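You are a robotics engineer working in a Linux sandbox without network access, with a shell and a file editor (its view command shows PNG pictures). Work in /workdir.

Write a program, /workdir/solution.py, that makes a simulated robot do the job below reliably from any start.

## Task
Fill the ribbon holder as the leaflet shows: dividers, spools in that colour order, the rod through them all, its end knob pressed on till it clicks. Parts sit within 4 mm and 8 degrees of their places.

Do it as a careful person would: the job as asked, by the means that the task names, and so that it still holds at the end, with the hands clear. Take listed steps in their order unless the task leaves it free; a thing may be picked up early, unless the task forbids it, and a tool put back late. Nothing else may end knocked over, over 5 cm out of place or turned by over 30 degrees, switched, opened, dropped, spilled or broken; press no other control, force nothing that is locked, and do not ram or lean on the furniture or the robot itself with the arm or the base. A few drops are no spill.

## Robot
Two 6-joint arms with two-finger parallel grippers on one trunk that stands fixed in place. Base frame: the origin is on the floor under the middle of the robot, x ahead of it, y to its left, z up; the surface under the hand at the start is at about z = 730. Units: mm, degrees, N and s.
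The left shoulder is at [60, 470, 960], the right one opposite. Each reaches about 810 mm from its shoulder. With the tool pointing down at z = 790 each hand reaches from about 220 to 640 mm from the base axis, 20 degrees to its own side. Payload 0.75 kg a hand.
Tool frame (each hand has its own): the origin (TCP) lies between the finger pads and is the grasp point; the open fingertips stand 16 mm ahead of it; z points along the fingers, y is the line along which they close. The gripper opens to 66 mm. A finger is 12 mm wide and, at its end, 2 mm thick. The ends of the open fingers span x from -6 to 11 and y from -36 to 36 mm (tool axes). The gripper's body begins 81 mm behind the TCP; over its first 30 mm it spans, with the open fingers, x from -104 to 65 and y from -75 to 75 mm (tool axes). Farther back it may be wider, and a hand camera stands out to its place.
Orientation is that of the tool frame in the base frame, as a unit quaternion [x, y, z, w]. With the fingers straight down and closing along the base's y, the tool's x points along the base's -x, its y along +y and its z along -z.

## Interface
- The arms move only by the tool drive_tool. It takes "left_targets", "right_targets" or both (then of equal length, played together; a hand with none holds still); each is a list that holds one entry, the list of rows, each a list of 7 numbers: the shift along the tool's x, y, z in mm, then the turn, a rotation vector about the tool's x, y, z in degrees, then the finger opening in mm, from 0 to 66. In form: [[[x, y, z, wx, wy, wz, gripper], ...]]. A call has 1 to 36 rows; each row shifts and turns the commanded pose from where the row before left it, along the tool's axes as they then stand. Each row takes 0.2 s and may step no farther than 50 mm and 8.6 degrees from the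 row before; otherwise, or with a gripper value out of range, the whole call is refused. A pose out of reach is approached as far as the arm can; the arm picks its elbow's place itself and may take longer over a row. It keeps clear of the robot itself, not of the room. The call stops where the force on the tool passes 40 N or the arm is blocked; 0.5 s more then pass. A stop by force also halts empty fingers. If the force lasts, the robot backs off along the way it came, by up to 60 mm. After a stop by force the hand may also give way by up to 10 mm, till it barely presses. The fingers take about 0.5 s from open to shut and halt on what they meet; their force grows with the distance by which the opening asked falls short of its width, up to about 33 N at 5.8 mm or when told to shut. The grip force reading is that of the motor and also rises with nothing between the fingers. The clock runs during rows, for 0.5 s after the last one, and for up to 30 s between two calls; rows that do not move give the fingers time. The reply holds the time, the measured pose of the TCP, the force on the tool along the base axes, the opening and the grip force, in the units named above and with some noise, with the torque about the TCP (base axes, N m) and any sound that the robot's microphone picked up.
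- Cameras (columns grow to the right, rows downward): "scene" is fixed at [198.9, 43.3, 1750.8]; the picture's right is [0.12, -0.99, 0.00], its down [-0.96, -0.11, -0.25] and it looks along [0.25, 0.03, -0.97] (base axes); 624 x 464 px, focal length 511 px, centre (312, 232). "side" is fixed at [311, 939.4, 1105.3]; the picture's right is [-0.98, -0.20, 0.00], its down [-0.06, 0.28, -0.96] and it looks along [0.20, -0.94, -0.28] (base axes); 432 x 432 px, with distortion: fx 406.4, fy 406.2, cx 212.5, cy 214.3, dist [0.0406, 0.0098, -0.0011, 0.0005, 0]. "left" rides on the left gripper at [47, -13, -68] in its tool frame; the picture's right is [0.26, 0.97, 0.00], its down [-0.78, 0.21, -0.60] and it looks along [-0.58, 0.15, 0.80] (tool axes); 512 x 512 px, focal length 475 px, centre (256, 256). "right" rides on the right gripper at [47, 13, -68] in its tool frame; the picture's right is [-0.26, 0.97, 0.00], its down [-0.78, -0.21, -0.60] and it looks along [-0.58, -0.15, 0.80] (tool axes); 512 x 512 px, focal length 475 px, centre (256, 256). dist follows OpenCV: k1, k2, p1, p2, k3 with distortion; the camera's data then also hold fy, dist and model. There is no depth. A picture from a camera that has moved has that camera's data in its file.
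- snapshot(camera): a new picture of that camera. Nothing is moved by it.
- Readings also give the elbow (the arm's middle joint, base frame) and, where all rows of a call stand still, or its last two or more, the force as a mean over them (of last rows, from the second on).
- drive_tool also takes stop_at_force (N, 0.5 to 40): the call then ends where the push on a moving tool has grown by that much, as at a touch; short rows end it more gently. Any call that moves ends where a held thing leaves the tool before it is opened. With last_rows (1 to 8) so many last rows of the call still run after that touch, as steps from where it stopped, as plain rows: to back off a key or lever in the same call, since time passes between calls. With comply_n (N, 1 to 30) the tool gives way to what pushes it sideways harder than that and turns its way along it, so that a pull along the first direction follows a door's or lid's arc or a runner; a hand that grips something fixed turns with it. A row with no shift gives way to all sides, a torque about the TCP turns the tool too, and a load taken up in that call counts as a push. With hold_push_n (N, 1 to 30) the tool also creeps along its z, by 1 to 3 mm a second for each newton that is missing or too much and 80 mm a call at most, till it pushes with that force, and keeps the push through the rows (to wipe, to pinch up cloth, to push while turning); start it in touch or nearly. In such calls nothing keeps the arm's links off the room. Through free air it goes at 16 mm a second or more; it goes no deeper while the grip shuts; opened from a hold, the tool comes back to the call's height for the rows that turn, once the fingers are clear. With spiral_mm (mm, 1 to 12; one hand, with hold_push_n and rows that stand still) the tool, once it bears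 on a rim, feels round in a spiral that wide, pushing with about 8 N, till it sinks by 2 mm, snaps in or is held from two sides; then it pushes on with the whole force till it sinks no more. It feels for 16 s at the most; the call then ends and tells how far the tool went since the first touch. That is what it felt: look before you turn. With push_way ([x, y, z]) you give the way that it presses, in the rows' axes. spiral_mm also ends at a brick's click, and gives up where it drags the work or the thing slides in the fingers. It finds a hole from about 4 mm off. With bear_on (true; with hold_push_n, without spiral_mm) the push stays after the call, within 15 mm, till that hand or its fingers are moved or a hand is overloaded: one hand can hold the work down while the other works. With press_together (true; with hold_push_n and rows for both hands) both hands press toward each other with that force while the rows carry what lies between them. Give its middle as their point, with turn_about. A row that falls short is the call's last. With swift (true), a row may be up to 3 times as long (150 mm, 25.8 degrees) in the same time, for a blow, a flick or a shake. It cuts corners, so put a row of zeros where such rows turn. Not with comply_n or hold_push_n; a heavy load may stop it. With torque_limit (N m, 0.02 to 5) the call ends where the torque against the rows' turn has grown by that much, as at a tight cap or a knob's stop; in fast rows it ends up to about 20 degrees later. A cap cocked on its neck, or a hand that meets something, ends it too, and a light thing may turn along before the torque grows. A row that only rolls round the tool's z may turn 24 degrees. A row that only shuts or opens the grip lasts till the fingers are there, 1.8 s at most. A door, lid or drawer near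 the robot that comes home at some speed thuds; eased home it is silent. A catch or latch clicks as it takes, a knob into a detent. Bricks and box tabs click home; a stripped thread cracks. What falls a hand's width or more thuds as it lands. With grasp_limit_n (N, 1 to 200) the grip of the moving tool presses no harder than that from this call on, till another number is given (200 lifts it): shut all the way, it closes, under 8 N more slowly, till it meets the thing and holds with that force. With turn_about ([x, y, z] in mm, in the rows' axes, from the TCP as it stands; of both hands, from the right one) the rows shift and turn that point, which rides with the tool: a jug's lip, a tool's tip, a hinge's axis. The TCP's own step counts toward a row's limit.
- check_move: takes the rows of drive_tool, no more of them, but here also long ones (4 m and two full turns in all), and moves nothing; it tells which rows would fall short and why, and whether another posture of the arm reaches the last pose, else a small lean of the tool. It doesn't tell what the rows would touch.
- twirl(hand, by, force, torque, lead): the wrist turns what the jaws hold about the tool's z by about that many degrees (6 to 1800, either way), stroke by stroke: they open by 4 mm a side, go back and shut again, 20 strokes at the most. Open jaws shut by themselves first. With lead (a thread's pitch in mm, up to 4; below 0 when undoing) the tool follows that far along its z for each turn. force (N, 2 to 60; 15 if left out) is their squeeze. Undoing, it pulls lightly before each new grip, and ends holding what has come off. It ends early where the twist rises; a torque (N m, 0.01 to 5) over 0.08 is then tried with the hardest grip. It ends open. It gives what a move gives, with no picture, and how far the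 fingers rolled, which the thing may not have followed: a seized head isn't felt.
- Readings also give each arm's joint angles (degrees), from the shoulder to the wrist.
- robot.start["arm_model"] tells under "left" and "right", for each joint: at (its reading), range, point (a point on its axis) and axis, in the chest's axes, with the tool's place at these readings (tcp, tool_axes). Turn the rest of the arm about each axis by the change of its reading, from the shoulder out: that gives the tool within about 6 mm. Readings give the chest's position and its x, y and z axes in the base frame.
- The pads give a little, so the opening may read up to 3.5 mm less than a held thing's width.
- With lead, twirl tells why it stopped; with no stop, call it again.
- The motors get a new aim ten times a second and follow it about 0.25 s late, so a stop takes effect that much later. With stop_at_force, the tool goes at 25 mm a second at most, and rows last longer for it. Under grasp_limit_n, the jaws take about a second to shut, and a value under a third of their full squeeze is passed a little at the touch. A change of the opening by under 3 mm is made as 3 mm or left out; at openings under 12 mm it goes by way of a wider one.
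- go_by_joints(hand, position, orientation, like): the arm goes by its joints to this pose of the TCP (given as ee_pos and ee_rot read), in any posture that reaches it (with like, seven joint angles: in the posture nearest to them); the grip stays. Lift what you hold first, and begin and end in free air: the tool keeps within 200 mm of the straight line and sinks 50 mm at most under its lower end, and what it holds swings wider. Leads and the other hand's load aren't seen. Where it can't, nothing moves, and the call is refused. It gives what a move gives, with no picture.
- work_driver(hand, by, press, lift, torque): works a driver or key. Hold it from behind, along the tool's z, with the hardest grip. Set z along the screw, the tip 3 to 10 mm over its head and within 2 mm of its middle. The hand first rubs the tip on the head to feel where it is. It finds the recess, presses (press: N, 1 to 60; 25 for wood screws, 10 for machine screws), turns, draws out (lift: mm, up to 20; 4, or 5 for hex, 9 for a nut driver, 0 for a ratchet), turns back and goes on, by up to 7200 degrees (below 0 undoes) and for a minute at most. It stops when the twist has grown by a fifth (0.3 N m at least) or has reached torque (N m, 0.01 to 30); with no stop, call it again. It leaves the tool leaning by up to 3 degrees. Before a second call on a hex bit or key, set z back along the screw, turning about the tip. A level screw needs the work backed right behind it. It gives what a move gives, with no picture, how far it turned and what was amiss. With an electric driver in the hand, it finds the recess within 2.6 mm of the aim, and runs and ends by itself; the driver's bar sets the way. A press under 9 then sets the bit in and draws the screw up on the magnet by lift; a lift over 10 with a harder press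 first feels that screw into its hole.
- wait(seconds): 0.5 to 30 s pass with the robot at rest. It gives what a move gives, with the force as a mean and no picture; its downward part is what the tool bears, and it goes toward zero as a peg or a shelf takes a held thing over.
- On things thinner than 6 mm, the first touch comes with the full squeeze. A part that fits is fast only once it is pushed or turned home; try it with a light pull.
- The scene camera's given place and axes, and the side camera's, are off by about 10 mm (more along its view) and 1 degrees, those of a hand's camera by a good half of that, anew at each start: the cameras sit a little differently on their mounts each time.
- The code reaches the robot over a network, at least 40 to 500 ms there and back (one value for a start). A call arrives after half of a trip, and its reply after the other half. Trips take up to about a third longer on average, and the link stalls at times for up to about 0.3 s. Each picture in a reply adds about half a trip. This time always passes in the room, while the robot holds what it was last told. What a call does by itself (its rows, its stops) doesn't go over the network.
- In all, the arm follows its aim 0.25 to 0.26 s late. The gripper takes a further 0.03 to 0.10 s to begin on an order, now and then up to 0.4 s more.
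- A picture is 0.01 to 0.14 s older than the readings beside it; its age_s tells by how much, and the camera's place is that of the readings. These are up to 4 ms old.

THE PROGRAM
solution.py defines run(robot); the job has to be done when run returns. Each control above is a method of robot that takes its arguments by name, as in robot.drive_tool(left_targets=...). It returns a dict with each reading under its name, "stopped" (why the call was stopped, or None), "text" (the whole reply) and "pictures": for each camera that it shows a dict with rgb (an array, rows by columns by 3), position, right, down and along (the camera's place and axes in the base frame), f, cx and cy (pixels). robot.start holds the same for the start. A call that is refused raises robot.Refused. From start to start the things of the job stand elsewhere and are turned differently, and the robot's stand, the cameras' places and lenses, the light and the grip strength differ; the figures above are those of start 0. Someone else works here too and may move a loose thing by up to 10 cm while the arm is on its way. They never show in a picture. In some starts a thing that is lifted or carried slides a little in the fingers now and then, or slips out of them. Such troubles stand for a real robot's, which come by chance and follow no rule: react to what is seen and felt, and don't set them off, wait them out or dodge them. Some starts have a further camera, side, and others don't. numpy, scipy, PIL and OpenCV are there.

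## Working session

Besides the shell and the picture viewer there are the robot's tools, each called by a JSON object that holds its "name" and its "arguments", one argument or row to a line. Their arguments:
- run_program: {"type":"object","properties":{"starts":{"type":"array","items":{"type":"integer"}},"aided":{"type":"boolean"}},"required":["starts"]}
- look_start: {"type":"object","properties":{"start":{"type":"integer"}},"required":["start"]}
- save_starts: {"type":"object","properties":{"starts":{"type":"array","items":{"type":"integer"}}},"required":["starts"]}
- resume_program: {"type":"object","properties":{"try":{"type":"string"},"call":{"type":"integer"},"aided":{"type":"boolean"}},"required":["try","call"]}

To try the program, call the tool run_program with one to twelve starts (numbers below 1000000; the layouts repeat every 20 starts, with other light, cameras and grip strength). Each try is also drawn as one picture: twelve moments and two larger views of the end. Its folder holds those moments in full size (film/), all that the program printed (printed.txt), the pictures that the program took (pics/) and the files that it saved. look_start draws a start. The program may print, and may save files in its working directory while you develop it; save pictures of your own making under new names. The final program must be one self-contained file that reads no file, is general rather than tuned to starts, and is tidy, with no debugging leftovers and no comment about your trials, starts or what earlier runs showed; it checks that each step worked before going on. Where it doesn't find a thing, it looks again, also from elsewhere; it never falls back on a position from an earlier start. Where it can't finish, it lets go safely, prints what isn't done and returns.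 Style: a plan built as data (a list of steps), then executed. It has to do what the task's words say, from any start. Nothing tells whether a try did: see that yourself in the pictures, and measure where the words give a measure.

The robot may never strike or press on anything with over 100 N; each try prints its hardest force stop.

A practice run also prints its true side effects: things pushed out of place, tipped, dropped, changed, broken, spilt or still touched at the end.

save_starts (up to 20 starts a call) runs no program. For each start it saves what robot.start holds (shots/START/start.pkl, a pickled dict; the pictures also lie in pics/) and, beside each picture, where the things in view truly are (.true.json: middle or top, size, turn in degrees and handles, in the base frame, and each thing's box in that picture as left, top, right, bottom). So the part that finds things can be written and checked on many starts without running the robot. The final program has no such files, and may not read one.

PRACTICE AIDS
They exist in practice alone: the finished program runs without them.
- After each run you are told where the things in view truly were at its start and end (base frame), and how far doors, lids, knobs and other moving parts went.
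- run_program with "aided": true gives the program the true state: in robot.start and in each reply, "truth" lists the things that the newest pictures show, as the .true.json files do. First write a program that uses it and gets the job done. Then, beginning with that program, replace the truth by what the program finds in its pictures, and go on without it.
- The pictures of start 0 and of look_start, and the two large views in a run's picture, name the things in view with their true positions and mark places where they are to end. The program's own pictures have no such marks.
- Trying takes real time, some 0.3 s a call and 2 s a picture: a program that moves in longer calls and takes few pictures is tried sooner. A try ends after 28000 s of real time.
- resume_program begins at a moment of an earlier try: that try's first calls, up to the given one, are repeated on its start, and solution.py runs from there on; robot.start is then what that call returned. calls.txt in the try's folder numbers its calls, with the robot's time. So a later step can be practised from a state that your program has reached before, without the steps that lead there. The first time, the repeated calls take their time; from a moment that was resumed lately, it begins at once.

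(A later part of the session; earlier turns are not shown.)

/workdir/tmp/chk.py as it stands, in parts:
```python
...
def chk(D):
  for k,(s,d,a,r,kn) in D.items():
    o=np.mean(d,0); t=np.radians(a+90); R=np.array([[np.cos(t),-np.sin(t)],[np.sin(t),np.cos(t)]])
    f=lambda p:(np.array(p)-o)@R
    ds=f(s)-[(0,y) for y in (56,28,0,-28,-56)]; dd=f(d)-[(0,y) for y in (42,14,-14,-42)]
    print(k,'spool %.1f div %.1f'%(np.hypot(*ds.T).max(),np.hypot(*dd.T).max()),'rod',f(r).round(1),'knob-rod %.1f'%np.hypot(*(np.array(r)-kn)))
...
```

View /workdir/runs/072_start511/film.png

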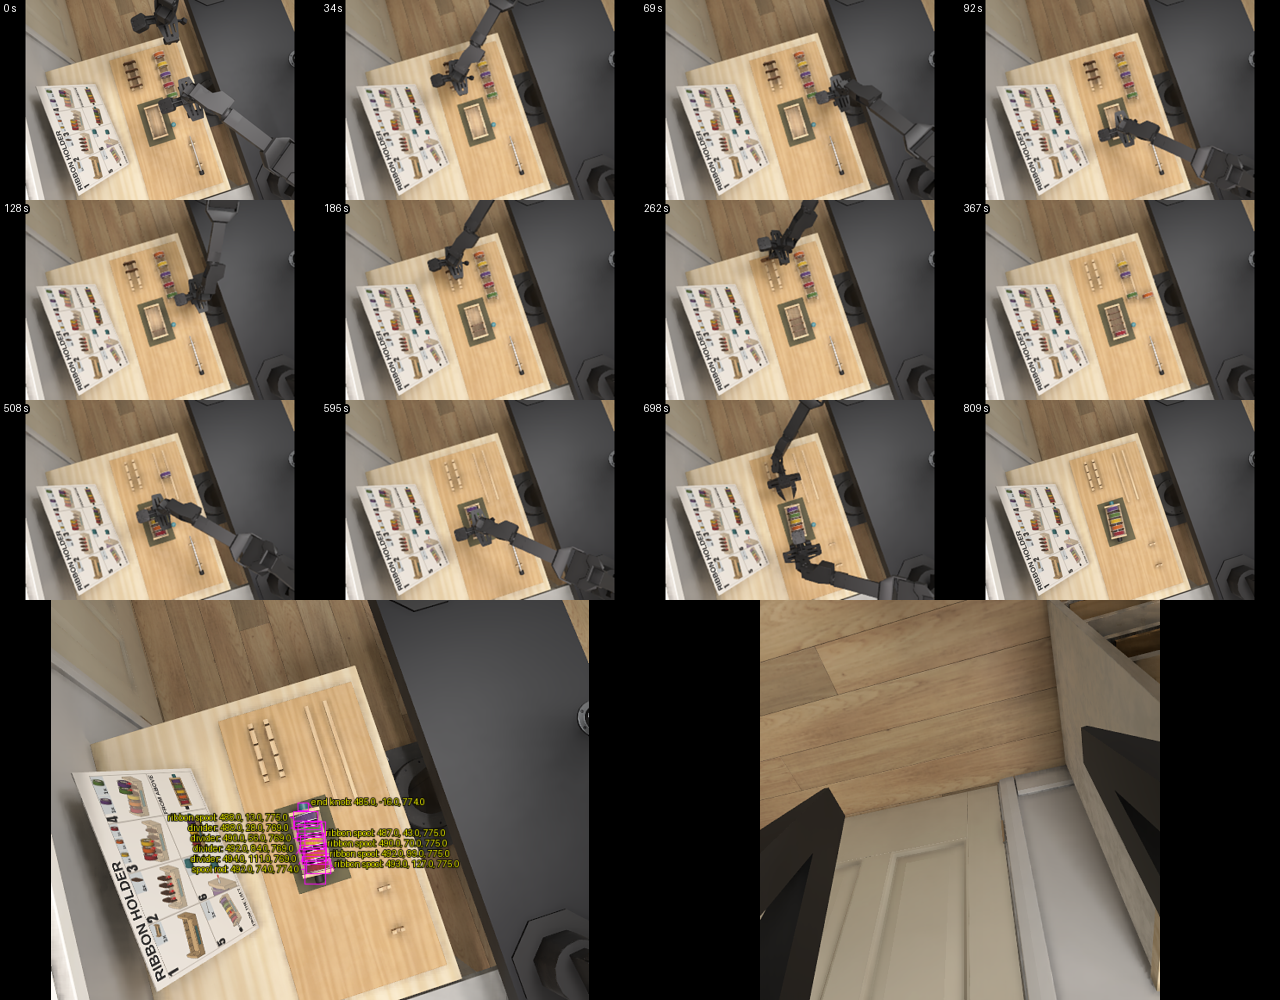

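{"name": "run_program", "arguments": {
  "starts": [512,513,514,515,516,517,518,519,64850,281364,590112,907743]
}}

```text
start 512: the program ran to its end; ended at 1099 s after 627 calls; force stops 0; side effects: none; picture: runs/073_start512/film.png
truly, at the start (base frame, mm): ribbon spool middle [380.0, 25.0, 765.0], turned 0.0 degrees; ribbon spool middle [380.0, -131.0, 765.0], turned 0.0 degrees; ribbon spool middle [380.0, -79.0, 765.0], turned 0.0 degrees; ribbon spool middle [380.0, 77.0, 765.0], turned 0.0 degrees; ribbon spool middle [380.0, -27.0, 765.0], turned 0.0 degrees; divider middle [530.0, -18.0, 759.0], turned -90.0 degrees; divider middle [530.0, -58.0, 759.0], turned -90.0 degrees; divider middle [530.0, -98.0, 759.0], turned -90.0 degrees; divider middle [530.0, -138.0, 759.0], turned -90.0 degrees; spool rod middle [360.0, 374.0, 757.0], turned -179.0 degrees; end knob middle [402.0, 276.0, 748.0], turned -127.0 degrees; ribbon work board middle [450.0, 172.0, 744.0], turned -90.0 degrees; ribbon holder middle [490.0, 172.0, 767.0], turned -90.0 degrees
truly, at the end (base frame, mm): ribbon spool middle [496.0, 226.0, 775.0], turned 180.0 degrees; ribbon spool middle [496.0, 201.0, 775.0], turned 0.0 degrees; ribbon spool middle [492.0, 171.0, 775.0], turned -180.0 degrees; ribbon spool middle [493.0, 142.0, 775.0], turned 0.0 degrees; ribbon spool middle [491.0, 115.0, 775.0], turned 180.0 degrees; divider middle [493.0, 213.0, 769.0], turned 90.0 degrees; divider middle [494.0, 185.0, 769.0], turned 90.0 degrees; divider middle [493.0, 158.0, 769.0], turned 90.0 degrees; divider middle [493.0, 129.0, 769.0], turned 90.0 degrees; spool rod middle [493.0, 175.0, 774.0], turned -164.0 degrees; end knob middle [493.0,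 86.0, 774.0], turned 0.0 degrees; leaf pane middle [446.0, 658.0, 739.0], turned 0.0 degrees; leaf pane middle [443.0, 742.0, 739.0], turned -94.0 degrees; leaf pane middle [551.0, 647.0, 739.0], turned 144.0 degrees; leaf pane middle [544.0, 724.0, 739.0], turned 38.0 degrees; ribbon work board middle [450.0, 172.0, 744.0], turned -90.0 degrees
The ribbon holder is filled.

start 513: the program ran to its end; ended at 1179 s after 570 calls; force stops 0; side effects: none; picture: runs/073_start513/film.png
truly, at the start (base frame, mm): ribbon spool middle [330.0, 25.0, 765.0], turned 0.0 degrees; ribbon spool middle [330.0, -131.0, 765.0], turned 0.0 degrees; ribbon spool middle [330.0, -79.0, 765.0], turned 0.0 degrees; ribbon spool middle [330.0, 77.0, 765.0], turned 0.0 degrees; ribbon spool middle [330.0, -27.0, 765.0], turned 0.0 degrees; divider middle [480.0, -18.0, 759.0], turned -90.0 degrees; divider middle [480.0, -58.0, 759.0], turned -90.0 degrees; divider middle [480.0, -98.0, 759.0], turned -90.0 degrees; divider middle [480.0, -138.0, 759.0], turned -90.0 degrees; spool rod middle [310.0, 374.0, 757.0], turned -179.0 degrees; end knob middle [301.0, 180.0, 748.0], turned 78.0 degrees; ribbon work board middle [400.0, 172.0, 744.0], turned -90.0 degrees; ribbon holder middle [440.0, 172.0, 767.0], turned -90.0 degrees
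truly, at the end (base frame, mm): ribbon spool middle [442.0, 229.0, 775.0], turned 0.0 degrees; ribbon spool middle [442.0, 200.0, 775.0], turned 0.0 degrees; ribbon spool middle [440.0, 172.0, 775.0], turned 179.0 degrees; ribbon spool middle [440.0, 145.0, 775.0], turned 0.0 degrees; ribbon spool middle [442.0, 117.0, 775.0], turned 180.0 degrees; divider middle [442.0, 214.0, 769.0], turned -90.0 degrees; divider middle [442.0, 186.0, 769.0], turned -90.0 degrees; divider middle [443.0, 159.0, 769.0], turned -90.0 degrees; divider middle [442.0, 131.0, 769.0], turned -90.0 degrees; spool rod middle [441.0, 177.0, 774.0], turned -164.0 degrees; end knob middle [441.0, 87.0, 774.0], turned 0.0 degrees; leaf pane middle [396.0, 658.0, 739.0], turned 0.0 degrees; leaf pane middle [393.0, 742.0, 739.0], turned -94.0 degrees; leaf pane middle [501.0, 647.0, 739.0], turned 144.0 degrees; leaf pane middle [494.0, 724.0, 739.0], turned 38.0 degrees; ribbon work board middle [400.0, 172.0, 744.0], turned -90.0 degrees
Trying to press the knob on till it clicks: the knob is not where it was expected.
The ribbon holder is filled.

start 514: the program ran to its end; ended at 838 s after 456 calls; force stops 0; side effects: none; picture: runs/073_start514/film.png
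truly, at the start (base frame, mm): ribbon spool middle [330.0, -125.0, 765.0], turned 0.0 degrees; ribbon spool middle [330.0, -281.0, 765.0], turned 0.0 degrees; ribbon spool middle [330.0, -229.0, 765.0], turned 0.0 degrees; ribbon spool middle [330.0, -73.0, 765.0], turned 0.0 degrees; ribbon spool middle [330.0, -177.0, 765.0], turned 0.0 degrees; divider middle [480.0, -168.0, 759.0], turned -90.0 degrees; divider middle [480.0, -208.0, 759.0], turned -90.0 degrees; divider middle [480.0, -248.0, 759.0], turned -90.0 degrees; divider middle [480.0, -288.0, 759.0], turned -90.0 degrees; spool rod middle [310.0, 224.0, 757.0], turned -179.0 degrees; end knob middle [320.0, 21.0, 748.0], turned 38.0 degrees; ribbon holder middle [440.0, 22.0, 767.0], turned -90.0 degrees; ribbon work board middle [400.0, 22.0, 744.0], turned -90.0 degrees; ribbon holder leaflet middle [741.0, 42.0, 863.0], turned -97.0 degrees
truly, at the end (base frame, mm): ribbon spool middle [443.0, 71.0, 775.0], turned -2.0 degrees; ribbon spool middle [447.0, 43.0, 775.0], turned -3.0 degrees; ribbon spool middle [447.0, 14.0, 775.0], turned -1.0 degrees; ribbon spool middle [444.0, -12.0, 775.0], turned -1.0 degrees; ribbon spool middle [441.0, -40.0, 775.0], turned -3.0 degrees; divider middle [445.0, 57.0, 769.0], turned -91.0 degrees; divider middle [445.0, 29.0, 769.0], turned -91.0 degrees; divider middle [444.0, 1.0, 769.0], turned -91.0 degrees; divider middle [444.0, -27.0, 769.0], turned -91.0 degrees; spool rod middle [444.0, 19.0, 774.0], turned -165.0 degrees; end knob middle [442.0, -71.0, 774.0], turned 179.0 degrees; leaf pane middle [396.0, 508.0, 739.0], turned 0.0 degrees; leaf pane middle [502.0, 496.0, 739.0], turned 144.0 degrees; leaf pane middle [621.0, 512.0, 740.0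], turned 86.0 degrees
The ribbon holder is filled.

start 515: the program ran to its end; ended at 1048 s after 637 calls; force stops 0; side effects: none; picture: runs/073_start515/film.png
truly, at the start (base frame, mm): ribbon spool middle [330.0, 25.0, 765.0], turned 0.0 degrees; ribbon spool middle [330.0, -131.0, 765.0], turned 0.0 degrees; ribbon spool middle [330.0, -79.0, 765.0], turned 0.0 degrees; ribbon spool middle [330.0, 77.0, 765.0], turned 0.0 degrees; ribbon spool middle [330.0, -27.0, 765.0], turned 0.0 degrees; divider middle [480.0, -18.0, 759.0], turned -90.0 degrees; divider middle [480.0, -58.0, 759.0], turned -90.0 degrees; divider middle [480.0, -98.0, 759.0], turned -90.0 degrees; divider middle [480.0, -138.0, 759.0], turned -90.0 degrees; spool rod middle [310.0, 374.0, 757.0], turned -179.0 degrees; end knob middle [357.0, 166.0, 748.0], turned 152.0 degrees; ribbon holder middle [440.0, 172.0, 767.0], turned -90.0 degrees; ribbon work board middle [400.0, 172.0, 744.0], turned -90.0 degrees
truly, at the end (base frame, mm): ribbon spool middle [444.0, 231.0, 775.0], turned -1.0 degrees; ribbon spool middle [440.0, 202.0, 775.0], turned -1.0 degrees; ribbon spool middle [441.0, 173.0, 775.0], turned -180.0 degrees; ribbon spool middle [440.0, 146.0, 775.0], turned 0.0 degrees; ribbon spool middle [443.0, 118.0, 775.0], turned 180.0 degrees; divider middle [442.0, 216.0, 769.0], turned -90.0 degrees; divider middle [443.0, 188.0, 769.0], turned -90.0 degrees; divider middle [443.0, 160.0, 769.0], turned -90.0 degrees; divider middle [443.0, 132.0, 769.0], turned 90.0 degrees; spool rod middle [442.0, 178.0, 774.0], turned -164.0 degrees; end knob middle [442.0, 88.0, 774.0], turned -180.0 degrees; leaf pane middle [396.0, 658.0,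 739.0], turned 0.0 degrees; leaf pane middle [502.0, 646.0, 739.0], turned 144.0 degrees; leaf pane middle [495.0, 724.0, 739.0], turned 38.0 degrees; ribbon holder middle [442.0, 174.0, 767.0], turned -90.0 degrees; ribbon work board middle [400.0, 172.0, 744.0], turned -90.0 degrees
The ribbon holder is filled.

start 516: the program ran to its end; ended at 1024 s after 705 calls; force stops 0; side effects: none; picture: runs/073_start516/film.png
truly, at the start (base frame, mm): ribbon spool middle [430.0, -25.0, 765.0], turned 0.0 degrees; ribbon spool middle [430.0, -181.0, 765.0], turned 0.0 degrees; ribbon spool middle [430.0, -129.0, 765.0], turned 0.0 degrees; ribbon spool middle [430.0, 27.0, 765.0], turned 0.0 degrees; ribbon spool middle [430.0, -77.0, 765.0], turned 0.0 degrees; divider middle [580.0, -68.0, 759.0], turned -90.0 degrees; divider middle [580.0, -108.0, 759.0], turned -90.0 degrees; divider middle [580.0, -148.0, 759.0], turned -90.0 degrees; divider middle [580.0, -188.0, 759.0], turned -90.0 degrees; spool rod middle [410.0, 324.0, 757.0], turned -179.0 degrees; end knob middle [454.0, 92.0, 748.0], turned -78.0 degrees; ribbon work board middle [500.0, 122.0, 744.0], turned -90.0 degrees; ribbon holder middle [540.0, 122.0, 767.0], turned -90.0 degrees
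truly, at the end (base frame, mm): ribbon spool middle [536.0, 178.0, 775.0], turned -179.0 degrees; ribbon spool middle [537.0, 150.0, 775.0], turned 0.0 degrees; ribbon spool middle [540.0, 122.0, 775.0], turned 0.0 degrees; ribbon spool middle [539.0, 93.0, 775.0], turned -178.0 degrees; ribbon spool middle [538.0, 65.0, 775.0], turned -2.0 degrees; divider middle [538.0, 163.0, 769.0], turned -89.0 degrees; divider middle [539.0, 135.0, 769.0], turned -89.0 degrees; divider middle [538.0, 107.0, 769.0], turned -90.0 degrees; divider middle [539.0, 79.0, 769.0], turned -90.0 degrees; spool rod middle [538.0, 125.0, 774.0], turned -163.0 degrees; end knob middle [539.0, 36.0, 774.0], turned -179.0 degrees; leaf pane middle [496.0, 608.0, 739.0], turned 0.0 degrees; leaf pane middle [494.0, 692.0, 739.0], turned -94.0 degrees; leaf pane middle [602.0, 596.0, 739.0], turned 144.0 degrees; leaf pane middle [595.0, 674.0, 739.0], turned 38.0 degrees
The ribbon holder is filled.

start 517: the program ran to its end; ended at 1193 s after 681 calls; force stops 0; side effects: none; picture: runs/073_start517/film.png
truly, at the start (base frame, mm): ribbon spool middle [380.0, -25.0, 765.0], turned 0.0 degrees; ribbon spool middle [380.0, -181.0, 765.0], turned 0.0 degrees; ribbon spool middle [380.0, -129.0, 765.0], turned 0.0 degrees; ribbon spool middle [380.0, 27.0, 765.0], turned 0.0 degrees; ribbon spool middle [380.0, -77.0, 765.0], turned 0.0 degrees; divider middle [530.0, -68.0, 759.0], turned -90.0 degrees; divider middle [530.0, -108.0, 759.0], turned -90.0 degrees; divider middle [530.0, -148.0, 759.0], turned -90.0 degrees; divider middle [530.0, -188.0, 759.0], turned -90.0 degrees; spool rod middle [360.0, 324.0, 757.0], turned -179.0 degrees; end knob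 middle [428.0, 138.0, 749.0], turned 105.0 degrees; ribbon work board middle [450.0, 122.0, 744.0], turned -90.0 degrees; ribbon holder middle [490.0, 122.0, 767.0], turned -90.0 degrees
truly, at the end (base frame, mm): ribbon spool middle [489.0, 179.0, 775.0], turned 180.0 degrees; ribbon spool middle [492.0, 151.0, 775.0], turned -1.0 degrees; ribbon spool middle [490.0, 121.0, 775.0], turned -1.0 degrees; ribbon spool middle [489.0, 92.0, 775.0], turned 179.0 degrees; ribbon spool middle [488.0, 65.0, 775.0], turned 179.0 degrees; divider middle [491.0, 163.0, 769.0], turned -91.0 degrees; divider middle [491.0, 136.0, 769.0], turned -90.0 degrees; divider middle [490.0, 107.0, 769.0], turned -91.0 degrees; divider middle [489.0, 79.0, 769.0], turned -91.0 degrees; spool rod middle [491.0, 126.0, 774.0], turned 179.0 degrees; end knob middle [490.0, 36.0, 774.0], turned 179.0 degrees; leaf pane middle [446.0, 608.0, 739.0], turned 0.0 degrees; leaf pane middle [444.0, 692.0, 739.0], turned -94.0 degrees; leaf pane middle [552.0, 596.0, 739.0], turned 144.0 degrees; leaf pane middle [545.0, 674.0, 739.0], turned 38.0 degrees
The ribbon holder is filled.

start 518: the program ran to its end; ended at 940 s after 553 calls; force stops 0; side effects: none; picture: runs/073_start518/film.png
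truly, at the start (base frame, mm): ribbon spool middle [330.0, 25.0, 765.0], turned 0.0 degrees; ribbon spool middle [330.0, -131.0, 765.0], turned 0.0 degrees; ribbon spool middle [330.0, -79.0, 765.0], turned 0.0 degrees; ribbon spool middle [330.0, 77.0, 765.0], turned 0.0 degrees; ribbon spool middle [330.0, -27.0, 765.0], turned 0.0 degrees; divider middle [480.0, -18.0, 759.0], turned -90.0 degrees; divider middle [480.0, -58.0, 759.0], turned -90.0 degrees; divider middle [480.0, -98.0, 759.0], turned -90.0 degrees; divider middle [480.0, -138.0, 759.0], turned -90.0 degrees; spool rod middle [310.0, 374.0, 757.0], turned -179.0 degrees; end knob middle [360.0, 193.0, 748.0], turned -173.0 degrees; ribbon holder middle [440.0, 172.0, 767.0], turned -90.0 degrees; ribbon work board middle [400.0, 172.0, 744.0], turned -90.0 degrees
truly, at the end (base frame, mm): ribbon spool middle [444.0, 227.0, 775.0], turned 180.0 degrees; ribbon spool middle [442.0, 196.0, 775.0], turned 1.0 degrees; ribbon spool middle [443.0, 169.0, 775.0], turned 180.0 degrees; ribbon spool middle [443.0, 141.0, 775.0], turned 1.0 degrees; ribbon spool middle [445.0, 113.0, 775.0], turned 180.0 degrees; divider middle [443.0, 211.0, 769.0], turned -90.0 degrees; divider middle [443.0, 183.0, 769.0], turned 91.0 degrees; divider middle [443.0, 155.0, 769.0], turned 90.0 degrees; divider middle [444.0, 127.0, 769.0], turned 91.0 degrees; spool rod middle [443.0, 173.0, 774.0], turned -163.0 degrees; end knob middle [444.0, 84.0, 774.0], turned -179.0 degrees; leaf pane middle [396.0, 658.0, 739.0], turned 0.0 degrees; leaf pane middle [394.0, 742.0, 739.0], turned -94.0 degrees; leaf pane middle [502.0, 646.0, 739.0], turned 144.0 degrees; leaf pane middle [495.0, 724.0, 739.0], turned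 38.0 degrees; ribbon work board middle [400.0, 171.0, 744.0], turned -90.0 degrees
The ribbon holder is filled.

start 519: the program ran to its end; ended at 898 s after 507 calls; force stops 0; side effects: none; picture: runs/073_start519/film.png
truly, at the start (base frame, mm): ribbon spool middle [330.0, 25.0, 765.0], turned 0.0 degrees; ribbon spool middle [330.0, -131.0, 765.0], turned 0.0 degrees; ribbon spool middle [330.0, -79.0, 765.0], turned 0.0 degrees; ribbon spool middle [330.0, 77.0, 765.0], turned 0.0 degrees; ribbon spool middle [330.0, -27.0, 765.0], turned 0.0 degrees; divider middle [480.0, -18.0, 759.0], turned -90.0 degrees; divider middle [480.0, -58.0, 759.0], turned -90.0 degrees; divider middle [480.0, -98.0, 759.0], turned -90.0 degrees; divider middle [480.0, -138.0, 759.0], turned -90.0 degrees; spool rod middle [310.0, 374.0, 757.0], turned -179.0 degrees; end knob middle [297.0, 167.0, 748.0], turned 150.0 degrees; ribbon holder middle [440.0, 172.0, 767.0], turned -90.0 degrees; ribbon work board middle [400.0, 172.0, 744.0], turned -90.0 degrees; ribbon holder leaflet middle [711.0, 131.0, 863.0], turned -85.0 degrees
truly, at the end (base frame, mm): ribbon spool middle [447.0, 233.0, 775.0], turned 175.0 degrees; ribbon spool middle [444.0, 204.0, 775.0], turned -3.0 degrees; ribbon spool middle [443.0, 176.0, 775.0], turned 178.0 degrees; ribbon spool middle [442.0, 148.0, 775.0], turned -2.0 degrees; ribbon spool middle [445.0, 120.0, 775.0], turned 177.0 degrees; divider middle [447.0, 218.0, 769.0], turned -92.0 degrees; divider middle [446.0, 190.0, 769.0], turned -93.0 degrees; divider middle [444.0, 162.0, 769.0], turned -93.0 degrees; divider middle [444.0, 135.0, 769.0], turned 87.0 degrees; spool rod middle [445.0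, 180.0, 774.0], turned -166.0 degrees; end knob middle [442.0, 90.0, 774.0], turned -2.0 degrees; leaf pane middle [396.0, 658.0, 739.0], turned 0.0 degrees; leaf pane middle [394.0, 742.0, 739.0], turned -94.0 degrees; leaf pane middle [502.0, 646.0, 739.0], turned 144.0 degrees; leaf pane middle [495.0, 724.0, 739.0], turned 38.0 degrees; ribbon holder middle [445.0, 176.0, 767.0], turned -93.0 degrees
The ribbon holder is filled.

start 64850: the program ran to its end; ended at 764 s after 465 calls; force stops 0; side effects: none; picture: runs/073_start64850/film.png
truly, at the start (base frame, mm): ribbon spool middle [330.0, -175.0, 765.0], turned 0.0 degrees; ribbon spool middle [330.0, -331.0, 765.0], turned 0.0 degrees; ribbon spool middle [330.0, -279.0, 765.0], turned 0.0 degrees; ribbon spool middle [330.0, -123.0, 765.0], turned 0.0 degrees; ribbon spool middle [330.0, -227.0, 765.0], turned 0.0 degrees; divider middle [480.0, -218.0, 759.0], turned -90.0 degrees; divider middle [480.0, -258.0, 759.0], turned -90.0 degrees; divider middle [480.0, -298.0, 759.0], turned -90.0 degrees; divider middle [480.0, -338.0, 759.0], turned -90.0 degrees; spool rod middle [310.0, 174.0, 757.0], turned -179.0 degrees; end knob middle [348.0, -66.0, 748.0], turned 163.0 degrees; ribbon work board middle [400.0, -28.0, 744.0], turned -90.0 degrees; ribbon holder middle [440.0, -28.0, 767.0], turned -90.0 degrees
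truly, at the end (base frame, mm): ribbon spool middle [443.0, 27.0, 775.0], turned -1.0 degrees; ribbon spool middle [446.0, -2.0, 775.0], turned -1.0 degrees; ribbon spool middle [442.0, -29.0, 775.0], turned 0.0 degrees; ribbon spool middle [442.0, -59.0, 775.0], turned -1.0 degrees; ribbon spool middle [439.0, -87.0, 775.0], turned -1.0 degrees; divider middle [444.0, 12.0, 769.0], turned -91.0 degrees; divider middle [444.0, -16.0, 769.0], turned -92.0 degrees; divider middle [443.0, -44.0, 769.0], turned -92.0 degrees; divider middle [443.0, -72.0, 769.0], turned -91.0 degrees; spool rod middle [444.0, -26.0, 774.0], turned -166.0 degrees; end knob middle [441.0, -115.0, 774.0], turned 178.0 degrees; leaf pane middle [502.0, 446.0, 739.0], turned 144.0 degrees; leaf pane middle [621.0, 462.0, 740.0], turned 86.0 degrees
The ribbon holder is filled.

start 281364: the program ran to its end; ended at 865 s after 583 calls; force stops 0; side effects: none; picture: runs/073_start281364/film.png
truly, at the start (base frame, mm): ribbon spool middle [430.0, -25.0, 765.0], turned 0.0 degrees; ribbon spool middle [430.0, -181.0, 765.0], turned 0.0 degrees; ribbon spool middle [430.0, -129.0, 765.0], turned 0.0 degrees; ribbon spool middle [430.0, 27.0, 765.0], turned 0.0 degrees; ribbon spool middle [430.0, -77.0, 765.0], turned 0.0 degrees; divider middle [580.0, -68.0, 759.0], turned -90.0 degrees; divider middle [580.0, -108.0, 759.0], turned -90.0 degrees; divider middle [580.0, -148.0, 759.0], turned -90.0 degrees; divider middle [580.0, -188.0, 759.0], turned -90.0 degrees; spool rod middle [410.0, 324.0, 757.0], turned -179.0 degrees; end knob middle [432.0, 172.0, 748.0], turned -152.0 degrees; ribbon work board middle [500.0, 122.0, 744.0], turned -90.0 degrees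; ribbon holder middle [540.0, 122.0, 767.0], turned -90.0 degrees
truly, at the end (base frame, mm): ribbon spool middle [538.0, 177.0, 775.0], turned 180.0 degrees; ribbon spool middle [542.0, 149.0, 775.0], turned 180.0 degrees; ribbon spool middle [541.0, 120.0, 775.0], turned 0.0 degrees; ribbon spool middle [540.0, 92.0, 775.0], turned 180.0 degrees; ribbon spool middle [537.0, 64.0, 775.0], turned 179.0 degrees; divider middle [540.0, 162.0, 769.0], turned -90.0 degrees; divider middle [540.0, 134.0, 769.0], turned -90.0 degrees; divider middle [540.0, 106.0, 769.0], turned -90.0 degrees; divider middle [539.0, 78.0, 769.0], turned -90.0 degrees; spool rod middle [539.0, 125.0, 774.0], turned -164.0 degrees; end knob middle [539.0, 35.0, 774.0], turned 0.0 degrees; leaf pane middle [496.0, 608.0, 739.0], turned 0.0 degrees; leaf pane middle [494.0, 692.0, 739.0], turned -94.0 degrees; leaf pane middle [602.0, 596.0, 739.0], turned 144.0 degrees; leaf pane middle [595.0, 674.0, 739.0], turned 38.0 degrees
The ribbon holder is filled.

start 590112: the program ran to its end; ended at 1136 s after 587 calls; force stops 0; side effects: none; picture: runs/073_start590112/film.png
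truly, at the start (base frame, mm): ribbon spool middle [380.0, 25.0, 765.0], turned 0.0 degrees; ribbon spool middle [380.0, -131.0, 765.0], turned 0.0 degrees; ribbon spool middle [380.0, -79.0, 765.0], turned 0.0 degrees; ribbon spool middle [380.0, 77.0, 765.0], turned 0.0 degrees; ribbon spool middle [380.0, -27.0, 765.0], turned 0.0 degrees; divider middle [530.0, -18.0, 759.0], turned -90.0 degrees; divider middle [530.0, -58.0, 759.0], turned -90.0 degrees; divider middle [530.0, -98.0, 759.0], turned -90.0 degrees; divider middle [530.0, -138.0, 759.0], turned -90.0 degrees; spool rod middle [360.0, 374.0, 757.0], turned -179.0 degrees; end knob middle [402.0, 276.0, 748.0], turned -127.0 degrees; ribbon work board middle [450.0, 172.0, 744.0], turned -90.0 degrees; ribbon holder middle [490.0, 172.0, 767.0], turned -90.0 degrees
truly, at the end (base frame, mm): ribbon spool middle [491.0, 223.0, 775.0], turned -179.0 degrees; ribbon spool middle [494.0, 196.0, 775.0], turned -1.0 degrees; ribbon spool middle [490.0, 167.0, 775.0], turned -179.0 degrees; ribbon spool middle [494.0, 138.0, 775.0], turned 1.0 degrees; ribbon spool middle [491.0, 112.0, 775.0], turned -179.0 degrees; divider middle [492.0, 208.0, 769.0], turned 91.0 degrees; divider middle [493.0, 180.0, 769.0], turned 91.0 degrees; divider middle [493.0, 152.0, 769.0], turned 91.0 degrees; divider middle [494.0, 124.0, 769.0], turned 91.0 degrees; spool rod middle [492.0, 170.0, 774.0], turned -163.0 degrees; end knob middle [494.0, 81.0, 774.0], turned 1.0 degrees; leaf pane middle [446.0, 658.0, 739.0], turned 0.0 degrees; leaf pane middle [444.0, 742.0, 739.0], turned -94.0 degrees; leaf pane middle [552.0, 646.0, 739.0], turned 144.0 degrees; leaf pane middle [545.0, 724.0, 739.0], turned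 38.0 degrees
The ribbon holder is filled.

start 907743: the program ran to its end; ended at 815 s after 527 calls; force stops 0; side effects: none; picture: runs/073_start907743/film.png
truly, at the start (base frame, mm): ribbon spool middle [330.0, -125.0, 765.0], turned 0.0 degrees; ribbon spool middle [330.0, -281.0, 765.0], turned 0.0 degrees; ribbon spool middle [330.0, -229.0, 765.0], turned 0.0 degrees; ribbon spool middle [330.0, -73.0, 765.0], turned 0.0 degrees; ribbon spool middle [330.0, -177.0, 765.0], turned 0.0 degrees; divider middle [480.0, -168.0, 759.0], turned -90.0 degrees; divider middle [480.0, -208.0, 759.0], turned -90.0 degrees; divider middle [480.0, -248.0, 759.0], turned -90.0 degrees; divider middle [480.0, -288.0, 759.0], turned -90.0 degrees; spool rod middle [310.0, 224.0, 757.0], turned -179.0 degrees; end knob middle [354.0, -19.0, 748.0], turned -73.0 degrees; ribbon holder middle [440.0, 22.0, 767.0], turned -90.0 degrees; ribbon work board middle [400.0, 22.0, 744.0], turned -90.0 degrees; ribbon holder leaflet middle [738.0, 3.0, 863.0], turned -103.0 degrees
truly, at the end (base frame, mm): ribbon spool middle [439.0, 78.0, 775.0], turned -1.0 degrees; ribbon spool middle [439.0, 52.0, 775.0], turned 3.0 degrees; ribbon spool middle [440.0, 23.0, 775.0], turned 1.0 degrees; ribbon spool middle [435.0, -4.0, 775.0], turned 0.0 degrees; ribbon spool middle [438.0, -32.0, 775.0], turned 0.0 degrees; divider middle [437.0, 65.0, 769.0], turned -90.0 degrees; divider middle [438.0, 37.0, 769.0], turned -90.0 degrees; divider middle [438.0, 9.0, 769.0], turned -90.0 degrees; divider middle [438.0, -19.0, 769.0], turned -90.0 degrees; spool rod middle [437.0, 26.0, 774.0], turned -163.0 degrees; end knob middle [438.0, -63.0, 774.0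], turned -179.0 degrees; leaf pane middle [396.0, 508.0, 739.0], turned 0.0 degrees; leaf pane middle [394.0, 592.0, 739.0], turned -94.0 degrees; leaf pane middle [502.0, 496.0, 739.0], turned 144.0 degrees; leaf pane middle [495.0, 574.0, 739.0], turned 38.0 degrees; leaf frame middle [510.0, 758.0, 736.0], turned -90.0 degrees
The ribbon holder is filled.
```

```bash
cd /workdir; cmp solution.py final_072.py && cmp solution.py runs/073_start907743/solution.py && echo same; cat > tmp/chk2.py <<'E'
from chk import chk
chk({512:([(496,226),(496,201),(492,171),(493,142),(491,115)],[(493,213),(494,185),(493,158),(493,129)],-90,(493,175),(493,86)),
513:([(442,229),(442,200),(440,172),(440,145),(442,117)],[(442,214),(442,186),(443,159),(442,131)],-90,(441,177),(441,87)),
514:([(443,71),(447,43),(447,14),(444,-12),(441,-40)],[(445,57),(445,29),(444,1),(444,-27)],-91,(444,19),(442,-71)),
515:([(444,231),(440,202),(441,173),(440,146),(443,118)],[(442,216),(443,188),(443,160),(443,132)],-90,(442,178),(442,88)),
516:([(536,178),(537,150),(540,122),(539,93),(538,65)],[(538,163),(539,135),(538,107),(539,79)],-89.5,(538,125),(539,36)),
517:([(489,179),(492,151),(490,121),(489,92),(488,65)],[(491,163),(491,136),(490,107),(489,79)],-91,(491,126),(490,36)),
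518:([(444,227),(442,196),(443,169),(443,141),(445,113)],[(443,211),(443,183),(443,155),(444,127)],-89.5,(443,173),(444,84)),
519:([(447,233),(444,204),(443,176),(442,148),(445,120)],[(447,218),(446,190),(444,162),(444,135)],-92.7,(445,180),(442,90)),
64850:([(443,27),(446,-2),(442,-29),(442,-59),(439,-87)],[(444,12),(444,-16),(443,-44),(443,-72)],-91.5,(444,-26),(441,-115)),
281364:([(538,177),(542,149),(541,120),(540,92),(537,64)],[(540,162),(540,134),(540,106),(539,78)],-90,(539,125),(539,35)),
590112:([(491,223),(494,196),(490,167),(494,138),(491,112)],[(492,208),(493,180),(493,152),(494,124)],-89,(492,170),(494,81)),
907743:([(439,78),(439,52),(440,23),(435,-4),(438,-32)],[(437,65),(438,37),(438,9),(438,-19)],-90,(437,26),(438,-63))})
E
cd tmp && python3 chk2.py; cd ..; grep -H Trying runs/07[23]_*/printed.txt
```

```text
same
512 spool 3.3 div 0.8 rod [-0.2  3.8] knob-rod 89.0
513 spool 2.3 div 0.9 rod [-1.2  4.5] knob-rod 90.0
514 spool 2.7 div 0.3 rod [-0.6  4. ] knob-rod 90.0
515 spool 2.8 div 0.8 rod [-0.8  4. ] knob-rod 90.0
516 spool 2.2 div 0.6 rod [-0.5  4. ] knob-rod 89.0
517 spool 2.8 div 0.9 rod [0.7 4.8] knob-rod 90.0
518 spool 2.4 div 0.4 rod [-0.2  4. ] knob-rod 89.0
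519 spool 2.6 div 1.0 rod [-0.4  3.7] knob-rod 90.0
64850 spool 3.2 div 0.6 rod [0.4 4. ] knob-rod 89.1
281364 spool 2.8 div 0.8 rod [-0.8  5. ] knob-rod 90.0
590112 spool 3.6 div 0.3 rod [-0.9  4. ] knob-rod 89.0
907743 spool 2.9 div 0.8 rod [-0.8  3. ] knob-rod 89.0
runs/072_start507/printed.txt:Trying to lay the yellow spool in its bay: the yellow spool slipped out of the fingers.
runs/073_start513/printed.txt:Trying to press the knob on till it clicks: the knob is not where it was expected.
```

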